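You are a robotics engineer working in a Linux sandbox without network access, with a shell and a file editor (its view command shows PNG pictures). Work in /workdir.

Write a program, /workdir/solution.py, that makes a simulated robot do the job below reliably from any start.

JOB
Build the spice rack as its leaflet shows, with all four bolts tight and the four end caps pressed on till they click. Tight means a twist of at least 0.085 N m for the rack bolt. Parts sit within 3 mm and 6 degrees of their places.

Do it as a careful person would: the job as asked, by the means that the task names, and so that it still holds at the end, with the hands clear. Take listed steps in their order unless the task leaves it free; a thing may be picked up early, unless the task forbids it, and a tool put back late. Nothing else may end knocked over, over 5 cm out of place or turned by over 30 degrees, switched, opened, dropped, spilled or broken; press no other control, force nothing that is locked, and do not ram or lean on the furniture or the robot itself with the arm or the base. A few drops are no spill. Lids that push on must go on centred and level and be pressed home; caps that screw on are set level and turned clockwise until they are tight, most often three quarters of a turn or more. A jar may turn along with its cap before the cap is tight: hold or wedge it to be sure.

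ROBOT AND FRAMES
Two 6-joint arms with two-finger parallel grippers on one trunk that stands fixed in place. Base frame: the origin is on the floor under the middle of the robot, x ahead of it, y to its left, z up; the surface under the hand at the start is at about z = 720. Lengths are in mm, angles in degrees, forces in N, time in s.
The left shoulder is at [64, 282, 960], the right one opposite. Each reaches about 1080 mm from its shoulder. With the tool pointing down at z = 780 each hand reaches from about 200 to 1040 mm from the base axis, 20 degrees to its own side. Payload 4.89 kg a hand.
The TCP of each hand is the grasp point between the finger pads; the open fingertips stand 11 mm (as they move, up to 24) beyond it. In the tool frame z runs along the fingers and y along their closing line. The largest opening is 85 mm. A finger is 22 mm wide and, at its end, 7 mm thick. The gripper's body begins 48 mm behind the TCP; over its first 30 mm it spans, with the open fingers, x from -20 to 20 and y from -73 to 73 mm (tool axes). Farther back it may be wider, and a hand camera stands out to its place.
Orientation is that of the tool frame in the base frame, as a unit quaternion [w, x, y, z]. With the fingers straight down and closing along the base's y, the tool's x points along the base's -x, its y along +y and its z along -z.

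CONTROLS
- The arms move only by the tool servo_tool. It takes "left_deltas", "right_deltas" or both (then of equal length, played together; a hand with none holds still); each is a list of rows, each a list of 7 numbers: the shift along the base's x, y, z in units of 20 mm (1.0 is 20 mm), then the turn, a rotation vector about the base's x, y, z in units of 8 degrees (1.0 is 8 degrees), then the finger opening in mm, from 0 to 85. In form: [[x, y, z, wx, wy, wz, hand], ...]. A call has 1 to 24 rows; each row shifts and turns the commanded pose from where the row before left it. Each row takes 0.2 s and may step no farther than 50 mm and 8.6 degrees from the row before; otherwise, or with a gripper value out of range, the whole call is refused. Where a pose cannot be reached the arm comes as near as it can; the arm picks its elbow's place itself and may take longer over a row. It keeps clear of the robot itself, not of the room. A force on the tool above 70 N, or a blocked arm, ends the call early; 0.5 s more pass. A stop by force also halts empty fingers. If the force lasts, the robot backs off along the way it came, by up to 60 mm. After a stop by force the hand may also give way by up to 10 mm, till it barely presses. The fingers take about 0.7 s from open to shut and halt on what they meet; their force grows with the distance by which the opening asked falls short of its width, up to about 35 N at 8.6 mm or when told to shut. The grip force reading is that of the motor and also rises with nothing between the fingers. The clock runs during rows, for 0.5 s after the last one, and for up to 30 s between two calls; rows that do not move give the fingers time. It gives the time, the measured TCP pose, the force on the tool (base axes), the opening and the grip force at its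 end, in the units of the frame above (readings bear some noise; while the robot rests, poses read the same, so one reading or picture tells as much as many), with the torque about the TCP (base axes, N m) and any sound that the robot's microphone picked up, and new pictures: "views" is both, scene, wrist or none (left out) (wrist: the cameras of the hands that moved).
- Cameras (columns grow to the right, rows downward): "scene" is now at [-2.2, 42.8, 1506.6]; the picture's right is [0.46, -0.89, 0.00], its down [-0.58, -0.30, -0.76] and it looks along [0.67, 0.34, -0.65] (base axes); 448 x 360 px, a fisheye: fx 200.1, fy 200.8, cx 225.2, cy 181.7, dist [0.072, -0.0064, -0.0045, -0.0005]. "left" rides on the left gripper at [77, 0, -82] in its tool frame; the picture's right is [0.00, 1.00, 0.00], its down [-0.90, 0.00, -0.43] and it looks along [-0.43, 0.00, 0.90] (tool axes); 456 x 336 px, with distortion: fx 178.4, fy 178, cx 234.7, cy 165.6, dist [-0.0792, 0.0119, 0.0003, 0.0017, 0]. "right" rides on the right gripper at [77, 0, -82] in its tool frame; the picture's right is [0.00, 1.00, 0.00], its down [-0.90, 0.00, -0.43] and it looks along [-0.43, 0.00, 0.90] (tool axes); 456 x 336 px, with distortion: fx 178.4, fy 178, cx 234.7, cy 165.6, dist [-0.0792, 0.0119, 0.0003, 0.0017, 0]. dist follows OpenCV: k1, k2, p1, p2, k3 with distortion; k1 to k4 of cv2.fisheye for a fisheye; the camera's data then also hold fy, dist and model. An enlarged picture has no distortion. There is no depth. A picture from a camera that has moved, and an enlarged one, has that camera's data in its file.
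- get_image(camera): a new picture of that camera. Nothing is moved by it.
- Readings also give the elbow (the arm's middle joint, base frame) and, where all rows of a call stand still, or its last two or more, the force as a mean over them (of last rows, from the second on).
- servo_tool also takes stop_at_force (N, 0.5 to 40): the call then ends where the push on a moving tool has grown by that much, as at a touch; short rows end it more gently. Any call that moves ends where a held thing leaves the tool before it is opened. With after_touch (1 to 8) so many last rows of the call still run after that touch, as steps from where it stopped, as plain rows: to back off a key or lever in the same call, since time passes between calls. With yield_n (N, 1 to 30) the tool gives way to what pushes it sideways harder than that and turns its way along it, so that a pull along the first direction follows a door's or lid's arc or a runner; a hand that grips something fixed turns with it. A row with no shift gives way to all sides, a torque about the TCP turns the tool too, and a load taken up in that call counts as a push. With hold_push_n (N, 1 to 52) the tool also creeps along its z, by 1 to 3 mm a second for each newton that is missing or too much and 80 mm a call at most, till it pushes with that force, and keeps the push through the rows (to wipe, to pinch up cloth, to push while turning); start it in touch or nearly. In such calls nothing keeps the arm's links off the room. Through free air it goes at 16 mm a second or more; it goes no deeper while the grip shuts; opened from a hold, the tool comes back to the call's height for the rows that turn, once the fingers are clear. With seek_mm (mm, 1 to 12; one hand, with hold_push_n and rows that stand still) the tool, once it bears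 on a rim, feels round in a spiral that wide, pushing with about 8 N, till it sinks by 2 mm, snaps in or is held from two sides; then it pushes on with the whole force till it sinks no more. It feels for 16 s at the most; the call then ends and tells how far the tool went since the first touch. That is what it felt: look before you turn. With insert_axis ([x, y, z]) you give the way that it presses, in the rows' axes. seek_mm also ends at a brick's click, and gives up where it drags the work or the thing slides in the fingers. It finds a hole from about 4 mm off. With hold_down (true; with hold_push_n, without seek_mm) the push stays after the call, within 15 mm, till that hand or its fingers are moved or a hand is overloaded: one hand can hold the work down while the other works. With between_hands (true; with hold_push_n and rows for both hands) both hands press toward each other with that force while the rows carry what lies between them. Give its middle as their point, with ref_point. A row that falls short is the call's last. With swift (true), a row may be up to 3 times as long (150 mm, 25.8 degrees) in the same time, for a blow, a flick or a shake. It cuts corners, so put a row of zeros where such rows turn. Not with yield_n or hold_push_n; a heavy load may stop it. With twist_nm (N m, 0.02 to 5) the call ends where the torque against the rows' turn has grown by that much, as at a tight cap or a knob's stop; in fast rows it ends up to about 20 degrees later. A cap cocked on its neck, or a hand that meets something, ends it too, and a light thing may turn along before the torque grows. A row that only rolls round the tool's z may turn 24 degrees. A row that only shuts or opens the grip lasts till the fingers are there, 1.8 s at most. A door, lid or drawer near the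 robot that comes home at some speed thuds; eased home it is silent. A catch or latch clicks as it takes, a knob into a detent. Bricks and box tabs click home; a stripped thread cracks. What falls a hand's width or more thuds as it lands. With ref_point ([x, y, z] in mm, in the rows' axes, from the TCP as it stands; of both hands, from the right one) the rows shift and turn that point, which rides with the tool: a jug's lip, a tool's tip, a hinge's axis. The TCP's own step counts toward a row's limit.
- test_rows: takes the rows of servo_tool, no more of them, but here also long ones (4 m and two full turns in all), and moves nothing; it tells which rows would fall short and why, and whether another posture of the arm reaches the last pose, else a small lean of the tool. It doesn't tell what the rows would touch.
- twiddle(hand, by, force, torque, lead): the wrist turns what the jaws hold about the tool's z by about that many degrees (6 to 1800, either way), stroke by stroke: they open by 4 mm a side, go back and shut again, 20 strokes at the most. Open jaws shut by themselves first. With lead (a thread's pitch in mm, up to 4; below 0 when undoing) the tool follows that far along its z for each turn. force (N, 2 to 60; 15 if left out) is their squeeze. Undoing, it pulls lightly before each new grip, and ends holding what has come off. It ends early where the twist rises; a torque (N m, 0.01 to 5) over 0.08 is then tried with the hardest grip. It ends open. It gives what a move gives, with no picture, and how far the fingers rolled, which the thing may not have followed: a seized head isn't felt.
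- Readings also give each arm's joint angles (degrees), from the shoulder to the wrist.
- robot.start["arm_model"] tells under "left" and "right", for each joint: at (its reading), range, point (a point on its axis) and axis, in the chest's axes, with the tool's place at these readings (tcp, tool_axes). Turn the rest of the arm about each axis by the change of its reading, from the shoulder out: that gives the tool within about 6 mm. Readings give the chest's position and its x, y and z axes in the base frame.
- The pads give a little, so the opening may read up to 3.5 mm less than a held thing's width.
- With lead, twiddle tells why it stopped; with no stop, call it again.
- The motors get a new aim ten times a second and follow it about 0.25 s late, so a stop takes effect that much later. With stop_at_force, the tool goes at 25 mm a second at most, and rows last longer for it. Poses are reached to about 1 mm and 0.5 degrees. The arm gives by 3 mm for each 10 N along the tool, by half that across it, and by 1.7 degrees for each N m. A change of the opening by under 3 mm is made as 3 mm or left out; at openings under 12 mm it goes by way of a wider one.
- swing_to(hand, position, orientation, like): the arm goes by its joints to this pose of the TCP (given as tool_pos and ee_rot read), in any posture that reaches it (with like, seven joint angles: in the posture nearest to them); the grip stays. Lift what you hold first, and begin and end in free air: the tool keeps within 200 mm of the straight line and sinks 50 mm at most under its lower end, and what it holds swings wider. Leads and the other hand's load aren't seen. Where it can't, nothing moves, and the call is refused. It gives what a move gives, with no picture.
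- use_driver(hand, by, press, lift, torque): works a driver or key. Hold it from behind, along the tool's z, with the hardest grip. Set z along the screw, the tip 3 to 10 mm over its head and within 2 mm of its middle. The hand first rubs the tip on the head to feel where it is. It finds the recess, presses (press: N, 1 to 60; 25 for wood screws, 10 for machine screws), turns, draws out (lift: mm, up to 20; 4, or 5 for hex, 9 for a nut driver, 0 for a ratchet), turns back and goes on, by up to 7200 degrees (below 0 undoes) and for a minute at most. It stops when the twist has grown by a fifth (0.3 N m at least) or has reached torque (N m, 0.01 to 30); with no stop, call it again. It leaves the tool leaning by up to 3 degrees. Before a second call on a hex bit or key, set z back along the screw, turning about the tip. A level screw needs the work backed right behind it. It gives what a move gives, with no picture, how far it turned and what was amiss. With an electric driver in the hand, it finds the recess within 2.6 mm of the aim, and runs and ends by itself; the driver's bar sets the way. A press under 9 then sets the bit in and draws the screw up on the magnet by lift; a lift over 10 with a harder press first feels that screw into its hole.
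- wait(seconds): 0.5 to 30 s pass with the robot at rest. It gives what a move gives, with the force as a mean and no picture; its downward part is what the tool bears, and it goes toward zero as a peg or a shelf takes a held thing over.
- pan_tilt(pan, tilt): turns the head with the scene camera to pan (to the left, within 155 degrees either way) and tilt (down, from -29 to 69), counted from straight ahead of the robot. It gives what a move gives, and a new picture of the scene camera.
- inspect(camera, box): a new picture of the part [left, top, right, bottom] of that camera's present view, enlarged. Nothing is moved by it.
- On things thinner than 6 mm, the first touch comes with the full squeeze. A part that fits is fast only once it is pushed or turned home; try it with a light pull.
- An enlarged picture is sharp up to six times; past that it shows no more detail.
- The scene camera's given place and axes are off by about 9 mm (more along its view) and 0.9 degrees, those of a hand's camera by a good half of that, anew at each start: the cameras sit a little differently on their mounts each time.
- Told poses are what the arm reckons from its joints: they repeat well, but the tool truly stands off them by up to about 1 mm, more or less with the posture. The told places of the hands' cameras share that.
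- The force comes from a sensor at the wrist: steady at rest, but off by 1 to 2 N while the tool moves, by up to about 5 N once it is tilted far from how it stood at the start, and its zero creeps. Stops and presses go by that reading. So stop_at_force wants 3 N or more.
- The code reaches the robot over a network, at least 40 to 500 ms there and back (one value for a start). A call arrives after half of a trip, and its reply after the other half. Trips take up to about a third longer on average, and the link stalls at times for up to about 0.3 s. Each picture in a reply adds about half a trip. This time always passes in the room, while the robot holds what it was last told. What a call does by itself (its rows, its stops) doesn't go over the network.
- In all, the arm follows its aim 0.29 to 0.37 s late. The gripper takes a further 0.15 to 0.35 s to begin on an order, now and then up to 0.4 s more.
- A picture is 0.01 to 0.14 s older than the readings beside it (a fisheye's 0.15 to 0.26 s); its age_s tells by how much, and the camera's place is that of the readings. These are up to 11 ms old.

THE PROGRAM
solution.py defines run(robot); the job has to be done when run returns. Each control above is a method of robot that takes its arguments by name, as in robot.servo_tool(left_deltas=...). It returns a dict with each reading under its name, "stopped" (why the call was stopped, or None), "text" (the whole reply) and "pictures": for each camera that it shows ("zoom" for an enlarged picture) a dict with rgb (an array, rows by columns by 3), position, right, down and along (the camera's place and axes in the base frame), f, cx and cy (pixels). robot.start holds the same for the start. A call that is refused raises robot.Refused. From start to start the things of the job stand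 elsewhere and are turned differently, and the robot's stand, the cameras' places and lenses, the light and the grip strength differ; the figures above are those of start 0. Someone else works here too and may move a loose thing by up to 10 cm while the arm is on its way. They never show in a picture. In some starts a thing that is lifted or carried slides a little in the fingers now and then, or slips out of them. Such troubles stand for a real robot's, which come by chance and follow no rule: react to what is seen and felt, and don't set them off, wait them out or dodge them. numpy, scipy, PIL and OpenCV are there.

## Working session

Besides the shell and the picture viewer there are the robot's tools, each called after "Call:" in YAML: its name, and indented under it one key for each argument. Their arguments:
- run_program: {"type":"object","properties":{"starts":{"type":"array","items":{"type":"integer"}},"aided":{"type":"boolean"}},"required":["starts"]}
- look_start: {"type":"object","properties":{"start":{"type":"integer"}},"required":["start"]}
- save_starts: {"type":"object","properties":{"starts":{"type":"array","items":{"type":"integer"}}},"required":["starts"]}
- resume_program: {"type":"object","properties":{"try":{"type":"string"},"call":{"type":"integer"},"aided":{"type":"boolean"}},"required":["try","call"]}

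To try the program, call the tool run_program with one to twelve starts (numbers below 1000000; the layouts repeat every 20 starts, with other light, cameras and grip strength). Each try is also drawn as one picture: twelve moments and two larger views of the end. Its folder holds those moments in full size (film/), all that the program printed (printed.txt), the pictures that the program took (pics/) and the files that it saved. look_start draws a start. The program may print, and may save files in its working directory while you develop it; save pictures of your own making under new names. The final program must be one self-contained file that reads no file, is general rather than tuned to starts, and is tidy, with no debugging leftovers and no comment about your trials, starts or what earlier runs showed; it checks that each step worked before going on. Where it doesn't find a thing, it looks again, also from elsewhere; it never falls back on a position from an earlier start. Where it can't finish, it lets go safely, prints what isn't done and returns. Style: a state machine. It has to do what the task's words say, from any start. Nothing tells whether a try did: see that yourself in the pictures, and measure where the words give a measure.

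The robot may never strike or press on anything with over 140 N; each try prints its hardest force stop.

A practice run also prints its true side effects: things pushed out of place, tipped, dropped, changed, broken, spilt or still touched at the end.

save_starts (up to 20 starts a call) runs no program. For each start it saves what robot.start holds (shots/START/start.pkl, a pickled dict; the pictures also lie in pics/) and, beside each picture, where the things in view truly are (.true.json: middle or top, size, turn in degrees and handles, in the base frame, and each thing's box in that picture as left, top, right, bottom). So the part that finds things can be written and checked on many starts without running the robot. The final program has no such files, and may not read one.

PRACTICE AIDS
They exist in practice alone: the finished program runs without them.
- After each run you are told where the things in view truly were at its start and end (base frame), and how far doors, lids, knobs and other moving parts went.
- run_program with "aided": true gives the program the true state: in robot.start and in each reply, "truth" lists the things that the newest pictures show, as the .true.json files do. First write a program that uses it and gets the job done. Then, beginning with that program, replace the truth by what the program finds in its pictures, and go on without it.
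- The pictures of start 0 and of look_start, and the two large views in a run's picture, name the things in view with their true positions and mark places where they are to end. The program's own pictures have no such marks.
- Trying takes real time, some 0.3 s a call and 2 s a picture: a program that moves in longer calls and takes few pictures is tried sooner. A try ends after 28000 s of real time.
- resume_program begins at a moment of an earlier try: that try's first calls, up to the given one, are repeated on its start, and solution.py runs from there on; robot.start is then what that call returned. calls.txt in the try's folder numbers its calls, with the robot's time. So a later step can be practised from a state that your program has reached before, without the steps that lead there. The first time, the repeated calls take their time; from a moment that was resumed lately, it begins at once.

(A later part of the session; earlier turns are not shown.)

```bash
cd /workdir && cat src/4_kit.py
```

```text
# ---------------------------------------------------------------- the kit
# The rack's frame lies on the board under the middle of the base, with y along the rack.
# A part's frame lies in the middle of its top, with x along it and y along the fingers' closing line.

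PIN = Spot("light", 1, 0, 2.9, 5.5)
HOLE = Spot("wood", -1, 0, 3.5, 6.5)
RING = Spot("light", 1, 4.0, 5.5, 8.0)
HEAD = Spot("light", 1, 0, 4.8, 8.0)


@dataclass(eq=False)
class Rest:
    """One way in which a part can lie."""
    roll: float        # about its x axis
    height: float      # of its origin over what it lies on
    period: int        # turn about the vertical after which it looks the same
    outline: list      # a fingertip can be put on its first piece
    # "held" or "pegged" in its holder, "bare" on the board, on the lower "slats", "poised" by chance, or to "tip" over
    use: str = "bare"
    pitch: float = 0.0  # about its y axis

    def pose(self):
        """The part over the point on which it lies."""
        rot = angles_turn([self.roll, self.pitch, 0])
        x, y, _ = rot @ middle_of(self.outline)
        return Pose((-x, -y, self.height), rot)

    @property
    def upright(self):
        return not (self.roll or self.pitch)

    def slant(self, pose):
        """The angle by which a part at this pose is off from lying so."""
        return math.degrees(math.acos(np.clip(self.pose.rot[2] @ pose.rot[2], -1, 1)))


@dataclass(eq=False)
class Grasp:
    tool: Pose         # in the part's frame
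    width: float
    opening: float     # of the fingers as they come down
    cost: float = 0.0
    tilt: float = 64.0  # of the tool, up to which the fingers come free again when it rises
    rough: bool = False  # the part may turn in the fingers, so that this only does for moving it aside

    @property
    def least(self):
        """The opening that is read at least while the part is held."""
        return 3.0 if self.rough else self.width - 3.5


@dataclass(eq=False)
class Kind:
    """What is known of one sort of part; lengths are in its own frame."""
    name: str
    look: str          # the channel in which it is high
    boxes: list        # the room that it takes
    rests: list        # the first is that in its holder
    on_rack: list      # its outline against the dark rack
    in_hand: list      # and as the camera sees it in the fingers,
    shown: list        # round these points
    entry: float       # height over its seat at which it can first touch
    leeway: float      # height over its seat up to which it may be let go
    lever: float       # distance of its fitting ends from the middle
    alike: list        # turns that leave it the same
    grasps: list       # of the upright part
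    rescues: list = field(default_factory=list)  # grasps that turn it from one rest to another
    twins: list = field(default_factory=list)    # roll, pitch and heading by which it may be mistaken from afar
    pins: list = field(default_factory=list)     # boxes of the steel pins that stand on it
    drop: float = 0.0  # height from which a rescue lets it slide into its holder

    @property
    def long(self):
        return self.lever > 60

    @property
    def small(self):
        return self.lever < 30

    def points(self):
        return np.concatenate([lattice(box, 9) for box in self.boxes])

    def centre(self):
        return self.points.mean(0)

    def core(self):
        """Some points well within the part."""
        points = np.concatenate([lattice(box - 0.4 * np.ptp(box, axis=0).min() * np.sign(box - box.mean(0)) / 2, 7)
                                 for box in self.boxes])
        return np.random.default_rng(0).permutation(points)[:160]


def yaws(step):
    return [Pose(yaw=angle) for angle in range(0, 360, step)]


def grasps(width, openings, *tools):
    return [Grasp(tool, width, opening, 20 * k) for k, opening in enumerate(openings) for tool in tools]


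def from_above(width, openings, depth, leans, shifts=(0,)):
    """Grasps with the lower corner of the fingertips at the depth; the first opening and shift are preferred."""
    found = []
    for lean, shift in itertools.product(leans, shifts):
        tool = tips_at(shift + np.clip(0.3 * lean, -4, 4), 0, 11 * math.sin(math.radians(abs(lean))) - depth, lean)
        for grasp in grasps(width, openings, tool @ Pose((0, 0, tip_reach(0) - tip_reach(width)))):
            found.append(replace(grasp, cost=grasp.cost + 0.4 * abs(shift - shifts[0])))
    return found


def pinches(kind, pose):
    """Rough grasps from all sides on a small part that lies at this pose, the surest first."""
    corners, core, found = pose(corners_of(kind.rests[1].outline)), pose(kind.core), []
    for turned, lean in itertools.product(yaws(15), (0, 20, 40)):
        local = turned.inverse()(corners)
        low, high = local.min(0), local.max(0)
        (x, y, _), width = (low + high) / 2, high[1] - low[1]
        for shift, z in itertools.product(range(-15, 16, 3), (low[2] + 1, high[2] - 7)):
            tool = turned @ tips_at(x + shift, y, z + 11 * math.sin(math.radians(lean)), lean)
            across, _, depth = tool.inverse()(core).T
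            if (covered := np.mean((abs(across) < 11) & (depth < tip_reach(0)))) > 0.2:
                cost = 50 - 25 * covered + width + 0.3 * (lean + abs(shift))
                found += [Grasp(pose.inverse() @ tool, width, width + room, cost - room, rough=True)
                          for room in (9, 3.5)]
    return sorted(found, key=lambda grasp: grasp.cost)


def attitudes(period):
    """All ways in which a small part may lie, roughly; upright, it looks the same after a turn by the period."""
    return [(roll, 0, heading) for roll in (0, 50, 85, 120, 180)
            for heading in range(0, 360 if roll % 180 else period, 30)]


def rod_piece(radius, start, end):
    return Solid(circles((radius, start), (radius, end))[:, [2, 0, 1]], "glint")


ROLLS = [(roll, 0, 0) for roll in range(0, 360, 30)]
SLAT_BODY = [Solid(rounded(108, 9, 14, 0.8), "wood")]
SLAT_HOLES = [disc(x, 0, 0, 3.5, -1) for x in (-90, 90)]
SLAT = Kind(
    "slat", look="wood", boxes=[block(108, 9, (-14, 0))],
    rests=[Rest(0, 14, 180, SLAT_BODY + SLAT_HOLES), Rest(90, 9, 180, SLAT_BODY, "tip")],
    on_rack=SLAT_BODY, in_hand=SLAT_BODY, shown=[(-108, 0, 0), (-50, 0, 0)],
    entry=11, leeway=5.5, lever=90, alike=yaws(180), twins=ROLLS,
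    grasps=from_above(18, (27, 22), 7, range(-16, 1, 4), (-6, -45, 45, -85, 85)))

FRAME_RINGS = [(-18, 0, 0), (18, 0, 0)]
FRAME_TOPS = RING.solids(FRAME_RINGS)
FRAME_BARS = [block(41, 9.25, (-18, 0)), block(41, 9.25, (-82, -64))]
FRAME_POSTS = [block(9.25, 9.25, (-122, 23)) + (x, 0, 0) for x in (-50, 50)]
FRAME_PRONGS = [block(2.9, 9.25, (23, 38)) + (x, 0, 0) for x in (-56.35, -43.65, 43.65, 56.35)]
FRAME_BODY = [Solid(box, "dark") for box in FRAME_BARS + FRAME_POSTS + FRAME_PRONGS] + FRAME_TOPS
FRAME_FLAT_GRASPS = [replace(grasp, tool=Pose((x, 9.25, z), turn([-90, 0, 0])) @ turned @ grasp.tool, tilt=42)
                     for x, z, first in ((0, -9, 0), (0, -73, 0), (-50, -41, 1), (50, -41, 1))
                     for turned in yaws(90)[first::2] for grasp in from_above(18.5, (30,), 15, range(-36, 37, 18))]
FRAME_PRONG_TOOLS = [Pose((x, 0, 0), yaw=90) @ tips_at(side * depth, 0, 19, side * lean)
                     for x in (-50, 50) for side in (-1, 1) for depth, lean in ((2.5, 60), (0.2, 45))]
FRAME_POST_TOOLS = [tips_at(-44, 0, z, lean) for z in (-46, -90, -5) for lean in (45, 60, 90, 120)]
FRAME_POST_TOOLS.append(tips_at(-44, 0, -46, 90) @ Pose(yaw=180))
FRAME = Kind(
    "side frame", look="dark", boxes=FRAME_BARS + [block(9.25, 9.25, (-122, 38)) + (x, 0, 0) for x in (-50, 50)],
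    rests=[Rest(0, 122, 180, FRAME_TOPS, "pegged"), Rest(0, 122, 180, FRAME_BODY),
           Rest(90, 9.25, 360, FRAME_BODY, "slats"), Rest(0, 59.25, 360, FRAME_BODY[2:] + FRAME_BODY[:2], pitch=90),
           Rest(180, 38, 180, FRAME_BODY[1:] + FRAME_BODY[:1], "poised")],
    on_rack=FRAME_TOPS, in_hand=FRAME_TOPS, shown=[(18, 0, 0), (-50, 0, 38)],
    entry=22, leeway=6, lever=50, alike=yaws(180), twins=[(0, 0, 0), (0, 180, 0), (180, 0, 0), (0, 0, 180)],
    grasps=from_above(18.5, (36,), 17, range(-24, 25, 3)),
    rescues=grasps(18.5, (32, 24), *FRAME_PRONG_TOOLS, *FRAME_POST_TOOLS) + FRAME_FLAT_GRASPS)

SHELF_PINS = [(x, y, 15.3) for x in (-90, 90) for y in (-17, 17)]
SHELF_TOPS = [disc(*pin, 2.7, 1) for pin in SHELF_PINS]
SHELF_BOXES = [block(148.5, 39.5, (-9, 0)), block(121, (-39.5, -36.5), (0, 12)), block(121, (36.5, 39.5), (0, 12))]
SHELF_BODY = [Solid(box, "dark") for box in SHELF_BOXES]
SHELF = Kind(
    "upper shelf", look="dark", boxes=SHELF_BOXES, pins=[block(3, 3, (-15, 0)) + pin for pin in SHELF_PINS],
    rests=[Rest(0, 9, 180, SHELF_TOPS, "held"), Rest(0, 9, 180, SHELF_BODY + SHELF_TOPS)],
    on_rack=SHELF_TOPS, in_hand=SHELF_TOPS, shown=SHELF_PINS[:2],
    entry=44, leeway=6, lever=135, alike=yaws(180), twins=[(0, 0, 0), (180, 0, 0)],
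    grasps=from_above(79, (85,), 2, range(-12, 1, 4), (0, -45, 45)))

BOLT_BODY = [Solid(circles((5, 0), (5, -6)), "glint"), Solid(circles((3, -6), (3, -16.5), (2.5, -17)), "glint")]
BOLT_TOP = [disc(0, 0, 0, 4.7, 1)]
BOLT = Kind(
    "bolt", look="glint", boxes=[block(5, 5, (-6, 0)), block(3, 3, (-17, -6))],
    rests=[Rest(0, 6, 1, [Solid(circles((4.8, 0)), "wood", -1)], "held"), Rest(77, 6.2, 360, BOLT_BODY),
           Rest(180, 0, 1, BOLT_BODY[::-1], "tip"), Rest(0, 17, 1, BOLT_BODY, "poised")],
    on_rack=BOLT_TOP, in_hand=BOLT_TOP + [disc(0, 0, 0, 3.0, -1)], shown=[(0, 0, 0), (0, 0, -17)],
    entry=5.5, leeway=1.2, lever=0, alike=yaws(15), twins=attitudes(1), drop=6.5,
    grasps=from_above(10, (18, 14), 5.2, range(0, 19, 3)),
    rescues=grasps(10, (20, 14), tips_at(-5.2, 0, -7.05, 25), tips_at(4.4, 0, -4, 77), tips_at(-4.4, 0, -4, -77)))

ROD_COLLARS = [rod_piece(6, 120.3 * end, 124.5 * end) for end in (-1, 1)]
ROD_ENDS = ROD_COLLARS + [rod_piece(3, a * end, b * end) for a, b in ((70, 119), (126, 144.5)) for end in (-1, 1)]
ROD = Kind(
    "guard rod", look="glint", boxes=[block(144.5, 3, 3), block((-124.5, -120.3), 6, 6), block((120.3, 124.5), 6, 6)],
    rests=[Rest(0, 6, 180, ROD_ENDS, "held"), Rest(0, 6, 180, [rod_piece(3, -144.5, 144.5), *ROD_COLLARS])],
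    on_rack=ROD_ENDS, in_hand=ROD_ENDS, shown=[(-140, 0, 0), (-100, 0, 0)],
    entry=18, leeway=4.5, lever=130, twins=ROLLS,
    alike=[flip @ Pose(rot=turn([roll, 0, 0])) for flip in yaws(180) for roll in range(-25, 26, 5)],
    grasps=from_above(6, (15, 12), 5, [0], (-30, 0, 30, -60, 60)),
    rescues=from_above(6, (15, 12), 5, [0], (-107, 107)))

CAP_TOP = [Solid(rounded(9.25, 9.25, 11.6, 1.5), "teal")]
CAP_BODY = CAP_TOP + [Solid(np.r_[block(7, 7, (-16.5, -11.6)), block(5.6, 5.6, (-19, -18))], "teal")]
CAP = Kind(
    "end cap", look="teal", boxes=[block(9.25, 9.25, (-19, 0))],
    rests=[Rest(0, 11.6, 90, CAP_TOP, "held"), Rest(0, 19, 90, CAP_BODY), Rest(90, 9.25, 360, CAP_BODY),
           Rest(180, 0, 90, CAP_BODY)],
    on_rack=CAP_TOP, in_hand=CAP_TOP, shown=[(0, 0, 0), (0, 0, -19)],
    entry=6, leeway=3, lever=10, alike=yaws(90), twins=attitudes(90), drop=2.5,
    grasps=from_above(18.5, (29, 23), 8.5, range(-21, 22, 3)),
    rescues=grasps(18.5, (29, 23), tips_at(-1.5, 0, -8, 30), tips_at(1.5, 0, -7, -150), tips_at(5, 0, -5.8, 90),
                   tips_at(-5, 0, -5.8, -90), tips_at(0, 0, -3, 180)))

# Where the board holds the parts; each is searched for round there before it is taken.
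STOCK = [*((SLAT, Pose((-165 + 36 * k, 295, 20), yaw=90)) for k in range(5)),
         *((FRAME, Pose((72, y, 122))) for y in (260, 350)),
         (SHELF, Pose((-140, 0, 17), yaw=90)),
         *((BOLT, Pose((-160 + 35 * k, -365, 22))) for k in range(4)),
         *((ROD, Pose((-20, y, 19))) for y in (-200, -240)),
         *((CAP, Pose((-155 + 48 * k, -302, 22))) for k in range(4))]
BOARD = block((-190, 148), 418, (-15, 0))
FIXTURES = {
    "plain": [BOARD, block(1000, 1000, (-80, -15)),                                              # table
              block((270, 400), 1000, (150, 260))],                                              # leaflet's top
    "print": [block((138, 148), 46, (-15, 0))],                                                  # lettering
    "dark": [block(65, 150, (0, 8)), *(block(2, 121, (0, 20)) + (x, 0, 0) for x in (-63, 63)),   # base
             *(block(7, 7, (8, 28)) + (x, y, 0) for x in (-50, 50) for y in (-135, 135))],
    "wood": [*(block(4.5, 90, (0, 14)) + (x, 0, 0) for x in (-71.5, 71.5)),                      # holders
             *(block(40, 5, (0, 14)) + (0, y, 0) for y in (-157, 157)),
             *(block((-183, -3), 5, (0, 6)) + (0, y, 0) for y in (245, 345)),
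             *(block((-183, -97), 6, (0, 8)) + (0, y, 0) for y in (-60, 60)),
             *(block(7, 7, (0, 14)) + (x, y, 0) for x in (22, 122) for y in (260, 350)),
             *(block(4, (-255, -187), (0, 16)) + (x, 0, 0) for x in (-110, 70)),
             *(block(4, 8, (16, 22)) + (x, y, 0) for x in (-110, 70) for y in (-240, -200)),
             block((-178, -40), (-378, -353), (0, 16)), block((-174, 5), (-318, -287), (0, 10.4)),
             block((50, 90), (-353, -317), (0, 45)), block((58, 82), (-368, -302), (45, 102))]}  # hex key
# The leaflet leans loose behind the board. Till it is measured, the hands keep out of all the room where it may be.
LEAFLET_ROOM = [block((170, 400), 370, (0, 100)), block((210, 400), 370, (0, 330))]
LEAFLET_PLACE = Pose((230, 40, -15), turn([0, -62, 0]))
LEAFLET_FOOT, LEAFLET_BOX = Solid(block((0, 140), 210, 0), "light"), block((-6, 303), 216, (-150, 6))
BOLT_TRAVEL, CAP_TRAVEL = 5.6, 1.3


@dataclass
class Job:
    """One thing to do: an action on a part of a kind at a seat, and the marks by which the rack is found for it."""
    action: str
    kind: Kind
    seat: Pose
    spot: Spot
    marks: list


def leaflet():
    """The jobs in the leaflet's order; within a step, the seats farthest from the stock come first."""
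    lower, upper = (34, 0, -34), (17, -17)
    ends = (135, -135)

    def pairs(xs, y, z):
        return [(x, side * y, z) for x in xs for side in (-1, 1)]

    jobs = [Job("fit", SLAT, Pose((x, 0, 27), yaw=90), PIN, pairs(lower[k:], 90, 23.3)) for k, x in enumerate(lower)]
    jobs += [Job("fit", FRAME, Pose((0, y, 130)), HOLE, pairs(lower, 90, 27)) for y in ends[::-1]]
    jobs += [Job("fit", SHELF, Pose((0, 0, 133), yaw=90), RING, pairs((18, -18), 135, 130))]
    for action in ("fit", "tighten"):
        jobs += [Job(action, BOLT, Pose((x, y, 139 + BOLT_TRAVEL)), PIN, pairs(upper, 90, 148.3))
                 for y in ends for x in (18, -18)]
    jobs += [Job("fit", SLAT, Pose((x, 0, 152), yaw=90), PIN, pairs(upper[k:], 90, 148.3)) for k, x in enumerate(upper)]
    jobs += [Job("fit", ROD, Pose((x, 0, 156), yaw=90), HEAD, pairs((18, -18), 135, 139)) for x in (50, -50)]
    for y in ends:
        jobs += [Job(action, CAP, Pose((x, y, 179.6 + CAP_TRAVEL)), HEAD, [(18, y, 139), (-18, y, 139)])
                 for action in ("fit", "press") for x in (50, -50)]
    return jobs


def board_pattern(points):
    """How dark and how wooden the full board is at these points of the rack's frame."""
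    def covers(pose, box):
        local = pose.inverse()(points)[..., :2]
        return np.all((local > box[0, :2]) & (local < box[-1, :2]), -1)

    dark = covers(Pose(), block(65, 150, 0)) | covers(Pose((-140, 0, 0)), block(40, 149, 0))
    wood = covers(Pose((-83, -302, 0)), block(92, 15, 0)) | covers(Pose((-108, -365, 0)), block(70, 13, 0))
    for kind, pose in STOCK:
        if kind is SLAT:
            wood |= covers(pose, block(108, 11, 0))
    return dark.astype(np.float32), wood.astype(np.float32), covers(Pose((-20, 0, 0)), block(170, 420, 0))


def find_board(view):
    """The rack's frame as the head camera sees it, and how well the picture matches."""
    cell, middle = 5.0, Pose((700, 0, 0))
    grid = middle(plane_grid(700, 900, cell)) + (0, 0, 14)
    light, wood = view.sample("light", grid), view.sample("wood", grid)
    best = (-1.0, middle)
    for angle in range(-30, 31, 2):
        dark, wooden, window = board_pattern(Pose(yaw=-angle)(plane_grid(380, 480, cell)))
        offset, score = peak((likeness(light, -dark, window) + likeness(wood, wooden, window)) / 2)
        if score > best[0]:
            best = (score, middle @ Pose((*offset * cell, 0), yaw=angle))
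    return best[1], best[0]


def find_leaflet(view, guess):
    """The leaflet's pose as a hand's camera sees it round the guess, or None."""
    starts = (guess.shifted(x, y) for x in (-40, 40) for y in (-90, 0, 90))
    fits = (fit_outline([view], [LEAFLET_FOOT], start, (45, 50, 0, 0, 0, 18), 0.3) for start in starts)
    best = max(fits, key=lambda fit: fit.score)
    return best.pose if best.share > 0.62 else None
```

```bash
cd /workdir && cat src/1_geometry.py src/3_arms.py
```

```text
"""Build the spice rack as its leaflet shows.

The head camera finds the kit's board. The hand cameras measure the rack and each part, which is then set in by feel
and checked in its seat. The bolts are turned down with the fingers and the caps pressed till they click. A part that
has slipped or is not in its holder is searched for and taken from where it lies.

Lengths are in mm, angles in degrees and forces in N; heights count from the top of the board.
"""
import contextlib
import functools
import itertools
import math
import re
from dataclasses import dataclass, field, replace

import cv2
import numpy as np
from scipy.optimize import differential_evolution, least_squares
from scipy.spatial.transform import Rotation

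BOARD_HEIGHT = 735.0


class Trouble(Exception):
    """A step did not work; the text says what was seen or felt."""


class Slipped(Trouble):
    """The thing in the fingers has left them."""


class OutOfReach(Trouble):
    """The arm cannot get to a pose, or has no room there."""


# ---------------------------------------------------------------- geometry

def turn(vector):
    """Rotation matrix of a rotation vector in degrees."""
    return Rotation.from_rotvec(vector, degrees=True).as_matrix()


def turn_vector(matrix):
    return Rotation.from_matrix(matrix).as_rotvec(degrees=True)


def angles_turn(angles):
    """Rotation matrix of roll, pitch and heading."""
    return Rotation.from_euler("xyz", angles, degrees=True).as_matrix()


def wrap(angle, period=360.0):
    return (angle + period / 2) % period - period / 2


def apart(a, b):
    """Level distance of two points."""
    return math.hypot(a[0] - b[0], a[1] - b[1])


class Pose:
    """A rigid placement: a @ b chains two of them, a(points) maps points."""

    def __init__(self, pos=(0, 0, 0), rot=None, yaw=0.0):
        self.pos = np.array(pos, float)
        self.rot = turn([0, 0, yaw]) if rot is None else np.array(rot, float)

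    def __matmul__(self, other):
        return Pose(self(other.pos), self.rot @ other.rot)

    def __call__(self, points):
        return np.asarray(points, float) @ self.rot.T + self.pos

    def inverse(self):
        return Pose(-self.rot.T @ self.pos, self.rot.T)

    def shifted(self, x=0.0, y=0.0, z=0.0):
        """Moved along the base axes."""
        return Pose(self.pos + (x, y, z), self.rot)

    def at_height(self, z):
        return Pose((self.pos[0], self.pos[1], z), self.rot)

    def turned(self, pivot, vector):
        """Turned about a point by a rotation vector in the base axes."""
        return Pose(pivot, turn(vector)) @ self.shifted(*-np.asarray(pivot))

    def rolled(self, pivot, angle):
        """Turned about its x axis through one of its points, till it has this roll."""
        _, pitch, heading = self.angles
        return Pose(self(pivot), angles_turn([angle, pitch, heading])) @ Pose(-pivot)

    @property
    def angles(self):
        """Roll, pitch and heading."""
        return Rotation.from_matrix(self.rot).as_euler("xyz", degrees=True)

    @property
    def heading(self):
        """Heading of the x axis."""
        return math.degrees(math.atan2(self.rot[1, 0], self.rot[0, 0]))

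    @property
    def yaw(self):
        """Heading of the y axis, counted from the base's y."""
        return math.degrees(math.atan2(-self.rot[0, 1], self.rot[1, 1]))

    @property
    def tilt(self):
        """How far the z axis is from pointing straight down."""
        return math.degrees(math.acos(np.clip(-self.rot[2, 2], -1, 1)))


def nudge(values):
    """The small pose of three shifts and three turns."""
    return Pose(values[:3], turn(values[3:]))


DOWN = Pose(rot=np.diag([-1.0, 1.0, -1.0]))


def hand_at(x, y, z, yaw=0.0):
    """The tool pointing straight down."""
    return Pose((x, y, z), yaw=yaw) @ DOWN


def tips_at(x, y, z, lean=0.0):
    """The tool with its shut fingertips at this point, leaning about the fingers' closing line."""
    return Pose((x, y, z), turn([0, -lean, 0])) @ hand_at(0, 0, tip_reach(0))


def way_out(tool):
    """The steepest way up that keeps to the plane of the finger pads."""
    way = (0, 0, 1) - tool.rot[2, 1] * tool.rot[:, 1]
    return way / np.linalg.norm(way)


def tip_reach(opening):
    """How far the fingertips stand beyond the TCP."""
    return float(np.interp(opening, [0, 20, 40, 60, 75, 85], [24, 24, 22.7, 19.3, 15.2, 11]))


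def block(x, y, z):
    """Corners of a box; each argument is a half width or a pair of limits."""
    limits = [(-v, v) if np.isscalar(v) else v for v in (x, y, z)]
    return np.array(list(itertools.product(*limits)), float)


def lattice(box, spacing):
    """Points that fill a box."""
    axes = [np.linspace(low, high, math.ceil((high - low) / spacing) + 1) for low, high in zip(box[0], box[-1])]
    return np.array(list(itertools.product(*axes)))


def circles(*sections):
    """Corners of a round piece along z, from pairs of radius and height."""
    angles = np.linspace(0, 2 * math.pi, 28, endpoint=False)
    return np.concatenate([np.stack([r * np.cos(angles), r * np.sin(angles), z + 0 * angles], 1) for r, z in sections])


def rounded(half_x, half_y, height, radius):
    """Corners of a box with rounded edges that hangs from z = 0."""
    ball = np.array([v for v in itertools.product((-1, 0, 1), repeat=3) if any(v)], float)
    ball *= radius / np.linalg.norm(ball, axis=1, keepdims=True)
    core = block(half_x - radius, half_y - radius, (radius - height, -radius))
    return (core[:, None] + ball).reshape(-1, 3)


# ---------------------------------------------------------------- arms

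class Links:
    """The lengths of an arm, taken from its model, to tell how far it has to stretch."""

    def __init__(self, start, side):
        model = start["arm_model"][side]
        point, axis, tcp = np.array(model["point"]), np.array(model["axis"]), np.array(model["tcp"])
        across = axis[1]

        def in_plane(v):
            return float(np.linalg.norm(v - across * (v @ across)))

        self.shoulder = point[0] + start["chest position"]
        self.span = in_plane(point[3] - point[1]) + in_plane(point[4] - point[3])
        self.offset = float((point[5] - point[0]) @ across)
        self.wrist = abs(float((tcp - point[5]) @ axis[5]))
        self.hand = abs(float((tcp - point[5]) @ axis[6]))

    def wrist_joints(self, pose):
        """The middles of the three wrist joints at this tool pose, from the hand back."""
        centre = pose((0, 0, -self.hand))
        x, y, _ = centre - self.shoulder
        pan = math.atan2(y, x) - math.asin(self.offset / max(math.hypot(x, y), abs(self.offset)))
        across = np.array([-math.sin(pan), math.cos(pan), 0])
        x, y, z = pose.rot[:, 2]
        forward = np.array([-z * across[1], z * across[0], x * across[1] - y * across[0]])
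        bend = centre - self.wrist * forward / np.linalg.norm(forward)
        return np.array([centre, bend, bend - self.offset * across])

    def roll(self, pose):
        """The turn of the last joint at this tool pose, when it is reached from yaw 0."""
        centre, bend, _ = self.wrist_joints(pose)
        x, y, _ = (bend - centre) @ pose.rot
        return wrap(pose.yaw - math.degrees(math.atan2(y, x))) - pose.yaw

    def slack(self, pose):
        """How many mm the arm could stretch beyond this tool pose."""
        return self.span - float(np.linalg.norm(self.wrist_joints(pose)[-1] - self.shoulder))


@functools.cache
def hand_points(opening):
    """Points on the outside of the hand in the tool frame; those behind the fingers stand off a little."""
    half = opening / 2
    back, along_x, along_y = np.array([
        (0, 11, half + 7), (7, 11, half + 7), (8, 11, half + 13.5), (38, 11, half + 13.5), (45, 16, half + 30),
        (65, 23, 50 + opening / 4), (95, 26, 71 + opening / 10), (115, 34, 71), (135, 46, 51), (220, 55, 55)]).T
    points = []
    for depth in (0, 4, 7, *range(8, 220, 6)):
        x, y = np.interp(depth, back, along_x), np.interp(depth, back, along_y)
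        z = tip_reach(opening) - depth
        across = np.linspace(half if depth < 45 else 0, y, 3 if depth < 45 else 7)
        for side in (-1, 1):
            points += [(u, side * y, z) for u in np.linspace(-x, x, 5)]
            points += [(u, side * v, z) for u in (-x, x) for v in across[:-1]]
    camera, connector = lattice(block((30, 105), 28, (-112, -68)), 14), lattice(block((-60, -30), 20, (-128, -80)), 10)
    return np.concatenate([points, camera, connector])


class Arm:
    """One arm with its gripper and camera. Heights count from the kit's board, as this arm feels it."""

    def __init__(self, robot, side):
        self.robot, self.side = robot, side
        self.reply = robot.start
        self.links = Links(robot.start, side)
        self.lens = robot.start["pictures"][side]
        self.level = BOARD_HEIGHT
        self.mount = np.zeros(6)
        self.calibrated = False
        self.tones = {"dark": -0.82, "wood": 0.0, "teal": 0.0}  # of the bare board in this camera
        self.clicks = 0
        self.camera = self.pose.inverse() @ camera_pose(self.lens).shifted(z=-self.level)
        self.aim = self.pose
        self.grip = min(85.0, self.read("opening"))

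    def read(self, name):
        return self.reply[f"{self.side}_{name}"]

    @property
    def pose(self):
        w, x, y, z = self.read("ee_rot")
        return Pose(self.read("tool_pos"), Rotation.from_quat([x, y, z, w]).as_matrix()).shifted(z=-self.level)

    def slack(self, pose):
        return self.links.slack(pose.shifted(z=self.level))

    def wrist_joints(self, pose):
        return self.links.wrist_joints(pose.shifted(z=self.level)) - (0, 0, self.level)

    def outward(self, point):
        way = (point - self.links.shoulder) * (1, 1, 0)
        return way / np.linalg.norm(way)

    def leaning(self, pose, pivot, slack=20.0):
        """The pose, leant about the pivot as far as the arm needs to reach it."""
        axis = np.cross(self.outward(pose.pos), (0, 0, 1))
        for angle in range(0, 41, 2):
            leant = pose.turned(pivot, axis * angle)
            if self.slack(leant) >= slack:
                return leant
        raise OutOfReach(f"the {self.side} arm does not reach {np.round(pose.pos)}")

    def drawn_in(self, pose):
        """The pose, drawn toward the shoulder as far as the arm needs to reach it."""
        for length in range(0, 400, 4):
            nearer = pose.shifted(*-length * self.outward(pose.pos))
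            if self.slack(nearer) >= 3:
                return nearer
        raise OutOfReach(f"the {self.side} arm does not reach {np.round(pose.pos)}")

    def play(self, poses, **options):
        """Go through these poses, one a row. Gives the reason of a stop, or None."""
        for first in range(0, len(poses), 24):
            rows = []
            for pose in poses[first:first + 24]:
                rows.append([*(pose.pos - self.aim.pos) / 20, *turn_vector(pose.rot @ self.aim.rot.T) / 8, self.grip])
                self.aim = pose
            self.reply = self.robot.servo_tool(**{f"{self.side}_deltas": np.array(rows).tolist()}, **options)
            self.clicks += bool(re.search("heard:.*(snap|click)", self.reply["text"]))
            if stop := self.reply["stopped"]:
                self.aim = self.pose
                if "left the tool" in stop:
                    raise Slipped("the part left the fingers")
                return stop
        return None

    def line(self, targets, step):
        """Poses along straight lines; the wrist turns through yaw 0, never through 180."""
        poses, last = [], self.aim
        for target in targets:
            ends = [np.r_[p.pos, p.yaw, turn_vector(hand_at(0, 0, 0, p.yaw).rot.T @ p.rot)] for p in (last, target)]
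            change = ends[1] - ends[0]
            turning = abs(change[3]) + np.linalg.norm(change[4:])
            count = max(1, math.ceil(np.linalg.norm(change[:3]) / step), math.ceil(turning / 8))
            for k in range(1, count + 1):
                v = ends[0] + change * k / count
                poses.append(self.drawn_in(Pose(v[:3], hand_at(0, 0, 0, v[3]).rot @ turn(v[4:]))))
            last = target
        return poses

    def move(self, *targets, step=40.0):
        """A move through free air."""
        for _ in range(2):
            poses = self.line(targets, step)
            if stop := self.play(poses + poses[-1:]):
                raise Trouble(f"a move was cut short: {stop}")
            if np.linalg.norm(self.pose.pos - targets[-1].pos) < 3:
                return
            self.aim, targets = self.pose, targets[-1:]
        raise OutOfReach(f"the {self.side} arm did not get to {np.round(targets[-1].pos)}")

    def travel(self, target, height):
        """Up to the height, across and down to the target."""
        above = [self.drawn_in(p.at_height(height)) for p in (self.aim, target) if p.pos[2] < height - 1]
        self.move(*above, target)

    def settle(self, target, within=0.4, lever=0.0):
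        """Come down to the target anew till the readings agree; the arm ignores very small orders."""
        trim = np.zeros(3)
        for _ in range(4):
            miss = (target.pos - self.pose.pos) * (1, 1, 0)
            twist = math.radians(abs(wrap(target.yaw - self.pose.yaw)))
            if np.linalg.norm(miss) <= within and twist * lever <= 1.3 * within:
                break
            trim += 0.5 * miss
            aim = target.shifted(*trim)
            self.move(Pose(aim.pos + (0, 0, 3), turn([0, 0, 1.2 if lever else 0]) @ aim.rot), aim)

        self.grip = opening
        self.play([self.aim])
        return self.read("opening")

    def feel_down(self, z, force=4.0, step=1.5, way=np.array([0, 0, 1])):
        """Go slowly down to this height; true if something pushed back by that force on the way."""
        end = self.aim.shifted(*way * (z - self.aim.pos[2]) / way[2])
        return self.play(self.line([end], step), stop_at_force=force) is not None

    def twiddle(self, **options):
        self.reply = self.robot.twiddle(hand=self.side, **options)
        self.aim, self.grip = self.pose, min(85.0, self.read("opening"))
        return self.reply

    def look(self, points, margin):
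        """An enlarged picture of the region around these points."""
        around = np.reshape(points, (-1, 1, 3)) + plane_grid(margin, margin, margin).reshape(-1, 3)
        local = (self.pose @ self.camera @ nudge(self.mount)).inverse()(around.reshape(-1, 3))
        flat = np.clip(local[:, :2] / np.maximum(local[:, 2:], 1.0), -1.6, 1.6)
        r2, (k1, k2) = (flat ** 2).sum(1, keepdims=True), self.lens["dist"][:2]
        pixels = (self.lens["cx"], self.lens["cy"]) + self.lens["f"] * flat * (1 + k1 * r2 + k2 * r2 ** 2)
        size = np.array(self.lens["rgb"].shape[1::-1])
        low, high = np.clip(pixels.min(0), 0, size), np.clip(pixels.max(0), 0, size)
        extent = size * np.clip(((high - low) / size).max(), 1 / 6, 1)
        low = np.clip((low + high - extent) / 2, 0, size - extent)
        box = [int(round(v)) for v in (*low, *(low + extent))]
        hand = hand_points(round(self.read("opening")))
        fingers = [self.pose(hand[(side * hand[:, 1] > 5) & (hand[:, 2] > -50)]) for side in (-1, 1)]
        return View(self.robot.inspect(camera=self.side, box=box)["pictures"]["zoom"], self.level, self.mount, fingers)
```

```bash
cd /workdir && cat src/2_pictures.py
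```

```text
# ---------------------------------------------------------------- pictures

# For a channel: which percentile over the board gives its bare tone, and by how much a part is higher than that.
TONES = {"dark": (5, 0.24), "wood": (50, 0.15), "teal": (50, 0.15)}


def camera_pose(picture):
    return Pose(picture["position"], np.stack([picture[k] for k in ("right", "down", "along")], 1))


class View:
    """An undistorted picture with its camera, corrected by the measured mounting error."""

    def __init__(self, picture, level, mount=np.zeros(6), fingers=()):
        self.picture, self.fingers = picture, fingers
        self.camera = camera_pose(picture).shifted(z=-level) @ nudge(mount)
        self.f = picture["f"]
        self.centre = np.array([picture["cx"], picture["cy"]]) - 0.5
        self.size = np.array(picture["rgb"].shape[1::-1])
        self.channels = {}
        self.scale = 1.0  # pixels a mm

    def project(self, points):
        local = (np.asarray(points, float) - self.camera.pos) @ self.camera.rot
        return self.centre + self.f * local[..., :2] / np.maximum(local[..., 2:], 1.0)

    def on_level(self, pixels, z):
        """Where the rays of these pixels meet the level z."""
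        flat = (np.asarray(pixels, float) - self.centre) / self.f
        rays = np.concatenate([flat, np.ones_like(flat[..., :1])], -1) @ self.camera.rot.T
        return self.camera.pos + rays * ((z - self.camera.pos[2]) / rays[..., 2:])

    def shows(self, points, margin=4):
        pixels = self.project(points)
        return np.all((pixels > margin) & (pixels < self.size - 1 - margin), -1)

    def channel(self, name):
        """One number a pixel that is high on light, dark, wooden, teal or glinting things."""
        if not self.channels:
            r, g, b = np.moveaxis(np.sqrt(self.picture["rgb"].astype(np.float32) + 8) / 16, 2, 0)
            light = (r + g + b) / 3
            glints = cv2.GaussianBlur(np.abs(light - cv2.GaussianBlur(light, (0, 0), 2)), (0, 0), 1.5)
            self.channels = {"light": light, "dark": -light, "wood": 2 * (r - b), "teal": g + b - 2 * r,
                             "glint": 4 * glints}
        return self.channels[name]

    def discount(self, name, scenery, ground, tones, middle):
        """Blank out a channel on the known things that are high in it, and mark what else stands out as "new".

        scenery holds the corners and the channel of each known piece, from low to high. tones holds the channels of
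        the bare board, and is renewed where points of the ground show. middle is the place that is looked at.
        """
        self.scale = self.f / np.linalg.norm(middle - self.camera.pos)
        alike, hidden = np.zeros((2, *self.size[::-1]), np.uint8)
        for corners, look in [*scenery, *((finger, name) for finger in self.fingers)]:
            hull = cv2.convexHull(np.int32(self.project(corners).round()))
            cv2.fillConvexPoly(alike, hull, int(look in (name, "print")))
            cv2.fillConvexPoly(hidden, hull, 1)
        columns, rows = np.int32(self.project(ground[self.shows(ground)])).T
        bare = hidden[rows, columns] == 0
        if bare.sum() > 30:
            for key, (percent, _) in TONES.items():
                tones[key] = np.percentile(self.channel(key)[rows, columns][bare], percent)
        if name == "glint":
            excess = (self.steel(tones) - 0.035) / 0.07
        else:
            excess = (self.channel(name) - tones[name] - TONES[name][1]) / 0.06
        known = self.morph(alike, cv2.MORPH_DILATE, 4) > 0
        self.channels["new"] = np.pad((np.clip(excess, -1, 1) * ~known)[1:-1, 1:-1], 1)
        self.channel(name)[known] = np.nan

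    def morph(self, image, operation, size):
        side = 2 * round(size * self.scale / 2) + 1
        return cv2.morphologyEx(image, operation, np.ones((side, side)))

    def steel(self, tones):
        """High on narrow grey things that glint or lie on wood."""
        light, wood, teal = (cv2.GaussianBlur(self.channel(name), (0, 0), 0.8) for name in ("light", "wood", "teal"))
        ridges = self.morph(light, cv2.MORPH_CLOSE, 7) - self.morph(light, cv2.MORPH_OPEN, 7)
        grey = (wood < tones["wood"] + 0.22) & (teal < tones["teal"] + 0.18) & (light > 0.5)
        on_wood = self.morph(wood, cv2.MORPH_BLACKHAT, 11)
        return self.morph(grey * np.maximum(ridges, 0.6 * on_wood), cv2.MORPH_OPEN, 1.5)

    def at(self, name, pixels):
        return cv2.remap(self.channel(name), pixels.astype(np.float32), None, cv2.INTER_LINEAR,
                         borderMode=cv2.BORDER_REPLICATE)

    def sample(self, name, points):
        """The channel at these points; its median where they are out of the picture."""
        return np.where(self.shows(points, 0), self.at(name, self.project(points)), np.median(self.channel(name)))


def plane_grid(half_x, half_y, cell):
    """Points of the plane z = 0: rows run along x, columns along y."""
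    nx, ny = int(round(half_x / cell)), int(round(half_y / cell))
    x, y = np.mgrid[-nx:nx + 1, -ny:ny + 1] * cell
    return np.stack([x, y, np.zeros_like(x)], -1)


def likeness(image, pattern, window, floor=0.02):
    """Correlation (-1 to 1) of a pattern within its window, damped where the image is flat."""
    weight = (window / window.sum()).astype(np.float32)
    pattern = pattern - (pattern * weight).sum()
    pattern = (pattern * weight / math.sqrt((pattern ** 2 * weight).sum())).astype(np.float32)
    image = image - image.mean()
    mean = cv2.matchTemplate(image, weight, cv2.TM_CCORR)
    spread = cv2.matchTemplate(image * image, weight, cv2.TM_CCORR) - mean ** 2
    return cv2.matchTemplate(image, pattern, cv2.TM_CCORR) / np.sqrt(np.maximum(spread, 0) + floor ** 2)


def peak(scores):
    """Offset of the highest score from the middle, in cells, and the score."""
    index = np.array(np.unravel_index(scores.argmax(), scores.shape))
    offset = index - (np.array(scores.shape) - 1) / 2
    for axis, step in enumerate(np.eye(2, dtype=int)):
        if 0 < index[axis] < scores.shape[axis] - 1:
            low, top, high = (scores[tuple(index + k * step)] for k in (-1, 0, 1))
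            offset[axis] += (low - high) / min(2 * (low - 2 * top + high), -1e-9)
    return offset, float(scores.max())


class Solid:
    """A convex piece that is higher (sign 1) or lower (-1) in a channel than what lies behind it."""

    def __init__(self, corners, channel, sign=1):
        self.corners, self.channel, self.sign = np.array(corners, float), channel, sign

    def like(self, other):
        return (self.channel, self.sign) == (other.channel, other.sign)

    def faces_away(self, view, pose):
        """Whether this is a flat mark that the camera sees from behind or edge on."""
        eye = pose.inverse()(view.camera.pos) - self.corners[0]
        return not np.ptp(self.corners[:, 2]) and eye[2] < 0.15 * np.linalg.norm(eye)

    def outline(self, view, pose):
        """Points of the outline in the piece's frame, their pixels and their inward normals in the picture."""
        pixels = view.project(pose(self.corners))
        starts = cv2.convexHull(pixels.astype(np.float32), returnPoints=False).ravel()
        ends = np.roll(starts, -1)
        sides = self.corners[ends] - self.corners[starts]
        counts = np.clip(np.linalg.norm(sides, axis=1) / 1.2, 1, 28).astype(int)
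        side = np.repeat(np.arange(len(sides)), counts)
        shares = np.concatenate([(np.arange(count) + 0.5) / count for count in counts])
        points = self.corners[starts][side] + shares[:, None] * sides[side]
        normals = (pixels[ends] - pixels[starts])[side, ::-1] * (-1, 1)
        return points, view.project(pose(points)), normals / np.linalg.norm(normals, axis=1, keepdims=True)

    def contrast(self, view, pixels, normals, width):
        """The step across the outline at these pixels; on glinting steel any step in colour counts as well."""
        def step(name, offsets=(-1, -0.4, 0.4, 1)):
            return sum(np.sign(offset) / 2 * view.at(name, pixels + offset * width * normals) for offset in offsets)

        if self.channel == "glint":
            return np.hypot(step("light"), step("wood")) + np.maximum(step("glint", (-3, 2)), 0)
        return self.sign * step(self.channel)


def disc(x, y, z, radius, sign):
    return Solid(circles((radius, z)) + (x, y, 0), "light", sign)


def corners_of(solids):
    return np.concatenate([solid.corners for solid in solids])


def middle_of(solids):
    corners = corners_of(solids)
    return (corners.min(0) + corners.max(0)) / 2


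def search_pattern(view, solids, guess, reach, turns):
    """Poses on the guess's level at which the picture is like the solids seen from above, with scores, best first."""
    cell = 0.5 if reach <= 45 else 1.0
    middle = guess(middle_of(solids))
    pieces = [(guess(solid.corners) - middle) / cell for solid in solids]
    span = np.linalg.norm(np.concatenate(pieces)[:, :2], axis=1).max()
    rim, count, first = round(3.5 / cell), round(reach / cell), solids[0]
    half = math.ceil(span) + rim
    image = first.sign * view.sample(first.channel, middle + plane_grid(half + count, half + count, 1) * cell)
    best, angles = np.full((2, 2 * count + 1, 2 * count + 1), -1.0)
    for angle in np.linspace(-turns, turns, 2 * math.ceil(math.radians(turns) * span / 2) + 1):
        pattern = np.zeros((2 * half + 1, 2 * half + 1), np.uint8)
        for solid, piece in zip(solids, pieces):
            hull = cv2.convexHull(np.rint((Pose(yaw=angle)(piece)[:, 1::-1] + half) * 16).astype(np.int32))
            cv2.fillConvexPoly(pattern, hull, 255 * solid.like(first), cv2.LINE_8, 4)
        window = cv2.dilate(pattern, cv2.getStructuringElement(cv2.MORPH_ELLIPSE, (2 * rim + 1, 2 * rim + 1)))
        scores = likeness(image, pattern, window > 0)
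        angles[scores > best] = angle
        best = np.maximum(best, scores)
    found = []
    for _ in range(6):
        i, j = np.unravel_index(best.argmax(), best.shape)
        pose = guess.turned(middle, (0, 0, angles[i, j])).shifted((i - count) * cell, (j - count) * cell)
        found.append((pose, float(best[i, j])))
        along = pose.rot[1::-1, 0] * max(0.0, span - 50 / cell)
        cv2.line(best, np.int32((j, i) - along), np.int32((j, i) + along), -1.0, round(24 / cell))
    return found


def edges_of(view, solids, pose):
    """For each solid, those points of its outline that the picture shows and no like solid covers."""
    outlines = [solid.outline(view, pose) for solid in solids]
    for solid, (points, pixels, normals) in zip(solids, outlines):
        free = view.shows(pose(points))
        for other, (_, rim, inward) in zip(solids, outlines):
            if other is not solid and other.like(solid):
                free &= ((pixels - 2 * normals) @ inward.T < (rim * inward).sum(1)).any(1)
        if free.any():
            yield solid, points[free], pixels[free], normals[free]


@dataclass
class Fit:
    pose: Pose
    share: float = 0.0    # of the thing that the pictures bear out
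    score: float = 0.0


def fit_outline(views, solids, guess, reach, finest=0.03):
    """The pose near the guess at which the outlines of the solids lie on edges in the pictures.

    reach gives how far to search, for three shifts and three turns in level axes with x along the part,
    or as one length by which any of them may move the outline.
    """
    axes = Pose(guess(middle_of(solids)), yaw=guess.heading)
    local = axes.inverse() @ guess
    levers = [np.linalg.norm(np.delete(local(corners_of(solids)), k, 1), axis=1).max() for k in range(3)]
    unit = np.r_[1, 1, 1, np.degrees(1 / np.array(levers))]
    reach = reach * unit if np.isscalar(reach) else np.array(reach, float)
    free = np.flatnonzero(reach)
    unit, reach = unit[free], reach[free]
    values, step, fit = np.zeros(6), 1.2, Fit(guess)
    while np.prod(2 * (counts := np.ceil(reach / unit / step)) + 1) > 9000:
        step *= 1.15
    while step > finest:
        trials = np.stack(np.meshgrid(*(np.arange(-n, n + 1) for n in counts)), -1).reshape(-1, len(free)) * step * unit
        nudged = [axes @ nudge(values + 0.1 * np.eye(6)[k]) @ local for k in free]
        steps, facing = [], 0
        for view in views:
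            for solid, points, pixels, normals in edges_of(view, solids, fit.pose):
                slopes = np.array([view.project(pose(points)) - pixels for pose in nudged]) / 0.1
                scale = view.f / np.linalg.norm(fit.pose(points) - view.camera.pos, axis=1, keepdims=True)
                width = np.maximum(1.3 * max(step, 0.3) * scale, 1.5)
                steps.append(solid.contrast(view, pixels + np.tensordot(trials, slopes, 1), normals, width))
                if solid.faces_away(view, fit.pose):
                    steps[-1][:] = np.nan
                else:
                    facing += len(points)
        if not facing:
            return Fit(guess)
        steps = np.concatenate(steps, 1)
        scores = np.arcsinh(np.nan_to_num(steps, nan=0.04) / 0.05).mean(1)
        best = np.argmax(scores - 0.03 * (((values[free] + trials) / reach) ** 2).sum(1))
        values[free] += trials[best]
        share = (steps[best] > 0.03).sum() / max(np.isfinite(steps[best]).sum(), 0.3 * facing)
        fit = Fit(axes @ nudge(values) @ local, float(share), float(scores[best]))
        step, counts = step / 1.7, np.full(len(free), 3 if len(free) < 4 else 2 if len(free) < 6 else 1)
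    return fit


def fit_region(views, boxes, core, bounds):
    """Poses, within each of the bounds on place and angles, at which the boxes cover what is new in the pictures.

    The points of the core are to lie on nothing else, and not under the table.
    """
    pixels = [np.argwhere(view.channel("new") > 0.5)[:, ::-1] for view in views]
    eyes = np.concatenate([np.tile(view.camera.pos, (len(new), 1)) for view, new in zip(views, pixels)])
    ends = np.concatenate([view.on_level(new, 0) for view, new in zip(views, pixels)])
    near = np.linalg.norm(ends[:, :2] - np.mean(bounds[0][:2], 1), axis=1) < 330
    chosen = np.random.default_rng(0).permutation(np.flatnonzero(near))[:150]
    eyes, rays = eyes[chosen], ends[chosen] - eyes[chosen]

    def newness(rots, places):
        return np.array([view.at("new", view.project(core @ rots.transpose(0, 2, 1) + places)) for view in views])

    def cost(values):
        rots, places = angles_turn(values[3:].T), values[:3].T[:, None]
        starts, rates = ((eyes - places) @ rots).T, 1 / (rays @ rots).T
        covered = False
        for box in boxes:
            a, b = ((corner[:, None, None] - starts) * rates for corner in (box[0], box[-1]))
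            covered |= np.minimum(a, b).max(0) < np.maximum(a, b).min(0)
        new, lowest = newness(rots, places), (rots[:, 2] @ core.T).min(1) + values[2]
        return -covered.mean(0) - np.minimum(new, 0.3 * new).mean((0, 2)) - 0.01 * np.minimum(lowest, 0)

    for seed, limits in enumerate(4 * bounds if len(chosen) == 150 else ()):
        best = differential_evolution(cost, limits, maxiter=120, tol=0.003, seed=seed, polish=False,
                                      updating="deferred", vectorized=True)
        pose = Pose(best.x[:3], angles_turn(best.x[3:]))
        shares = (newness(pose.rot[None], pose.pos).mean((1, 2)) + 1) / 2
        yield Fit(pose, float(np.sort(shares)[-2:].mean()), -best.fun)


def find_blobs(views, middle, reach, size, allowed):
    """Allowed points round the middle at which most pictures show something new of this size, clearest first."""
    spacing = 4 if reach > 20 else 1
    flat = plane_grid(reach, reach, spacing).reshape(-1, 1, 3)
    grid = middle + flat + np.arange(-min(reach, 30), min(2 * reach, 170), spacing)[:, None] * (0, 0, 1)
    votes = []
    for view in views:
        view.channels["blobs"] = cv2.GaussianBlur(np.maximum(view.channel("new"), 0), (0, 0), 0.3 * size * view.scale)
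        votes.append(view.at("blobs", view.project(grid)) * view.shows(grid))
    scores = (np.sort(votes, 0)[-3:].min(0) + np.mean(votes, 0)).ravel() / 2
    points = grid.reshape(-1, 3)[np.argsort(-scores)[:(scores > 0.25).sum()]]
    points = points[allowed(points)]
    while len(points):
        yield points[0]
        points = points[np.linalg.norm((points - points[0]) * (1, 1, 0.4), axis=1) > 1.5 * size]


class Spot:
    """A round mark: between two radii it is higher (sign 1) or lower (-1) in a channel than around."""

    def __init__(self, channel, sign, inner, outer, window):
        self.channel, self.sign = channel, sign
        self.inner, self.outer, self.window = inner, outer, window

    def solids(self, marks):
        edges = [(self.outer, self.sign), (self.inner, -self.sign)]
        return [Solid(circles((radius, 0)) + mark, self.channel, sign)
                for mark in marks for radius, sign in edges if radius]

    def find(self, view, pose, reach):
        """The mark's middle, within reach of the pose in its xy plane, or None."""
        if not view.shows(pose(plane_grid(self.outer, self.outer, self.outer))).all():
            return None
        cell = 0.25
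        radius = np.linalg.norm(plane_grid(self.window, self.window, cell), axis=-1)
        pattern = np.clip((self.outer - radius) / cell + 0.5, 0, 1)
        if self.inner:
            pattern *= np.clip((radius - self.inner) / cell + 0.5, 0, 1)
        image = view.sample(self.channel, pose(plane_grid(reach + self.window, reach + self.window, cell)))
        offset, score = peak(likeness(image, self.sign * pattern, radius <= self.window))
        if score < 0.55 or np.abs(offset).max() * cell > reach - 0.2:
            return None
        return pose([*offset * cell, 0])

    def sightings(self, view, marks, pose, reach=2.0):
        """Pairs of a mark and where it is seen, for the marks that are seen."""
        seen = [(mark, self.find(view, pose @ Pose(mark), reach)) for mark in marks]
        return [(np.array(mark, float), point) for mark, point in seen if point is not None]


def fit_marks(pairs, pose):
    """The pose, shifted and turned on its level, that lays the marks on their sightings, and the mean miss."""
    marks, points = (np.array(side) for side in zip(*pairs))

    def misses(v):
        return ((pose @ Pose((v[0], v[1], 0), yaw=v[2]))(marks) - points)[:, :2].ravel()

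    v = least_squares(lambda v: np.r_[misses(v), 0.01 * v], np.zeros(3), loss="soft_l1", f_scale=0.3).x
    return pose @ Pose((v[0], v[1], 0), yaw=v[2]), float(np.sqrt(np.mean(misses(v) ** 2)))
```

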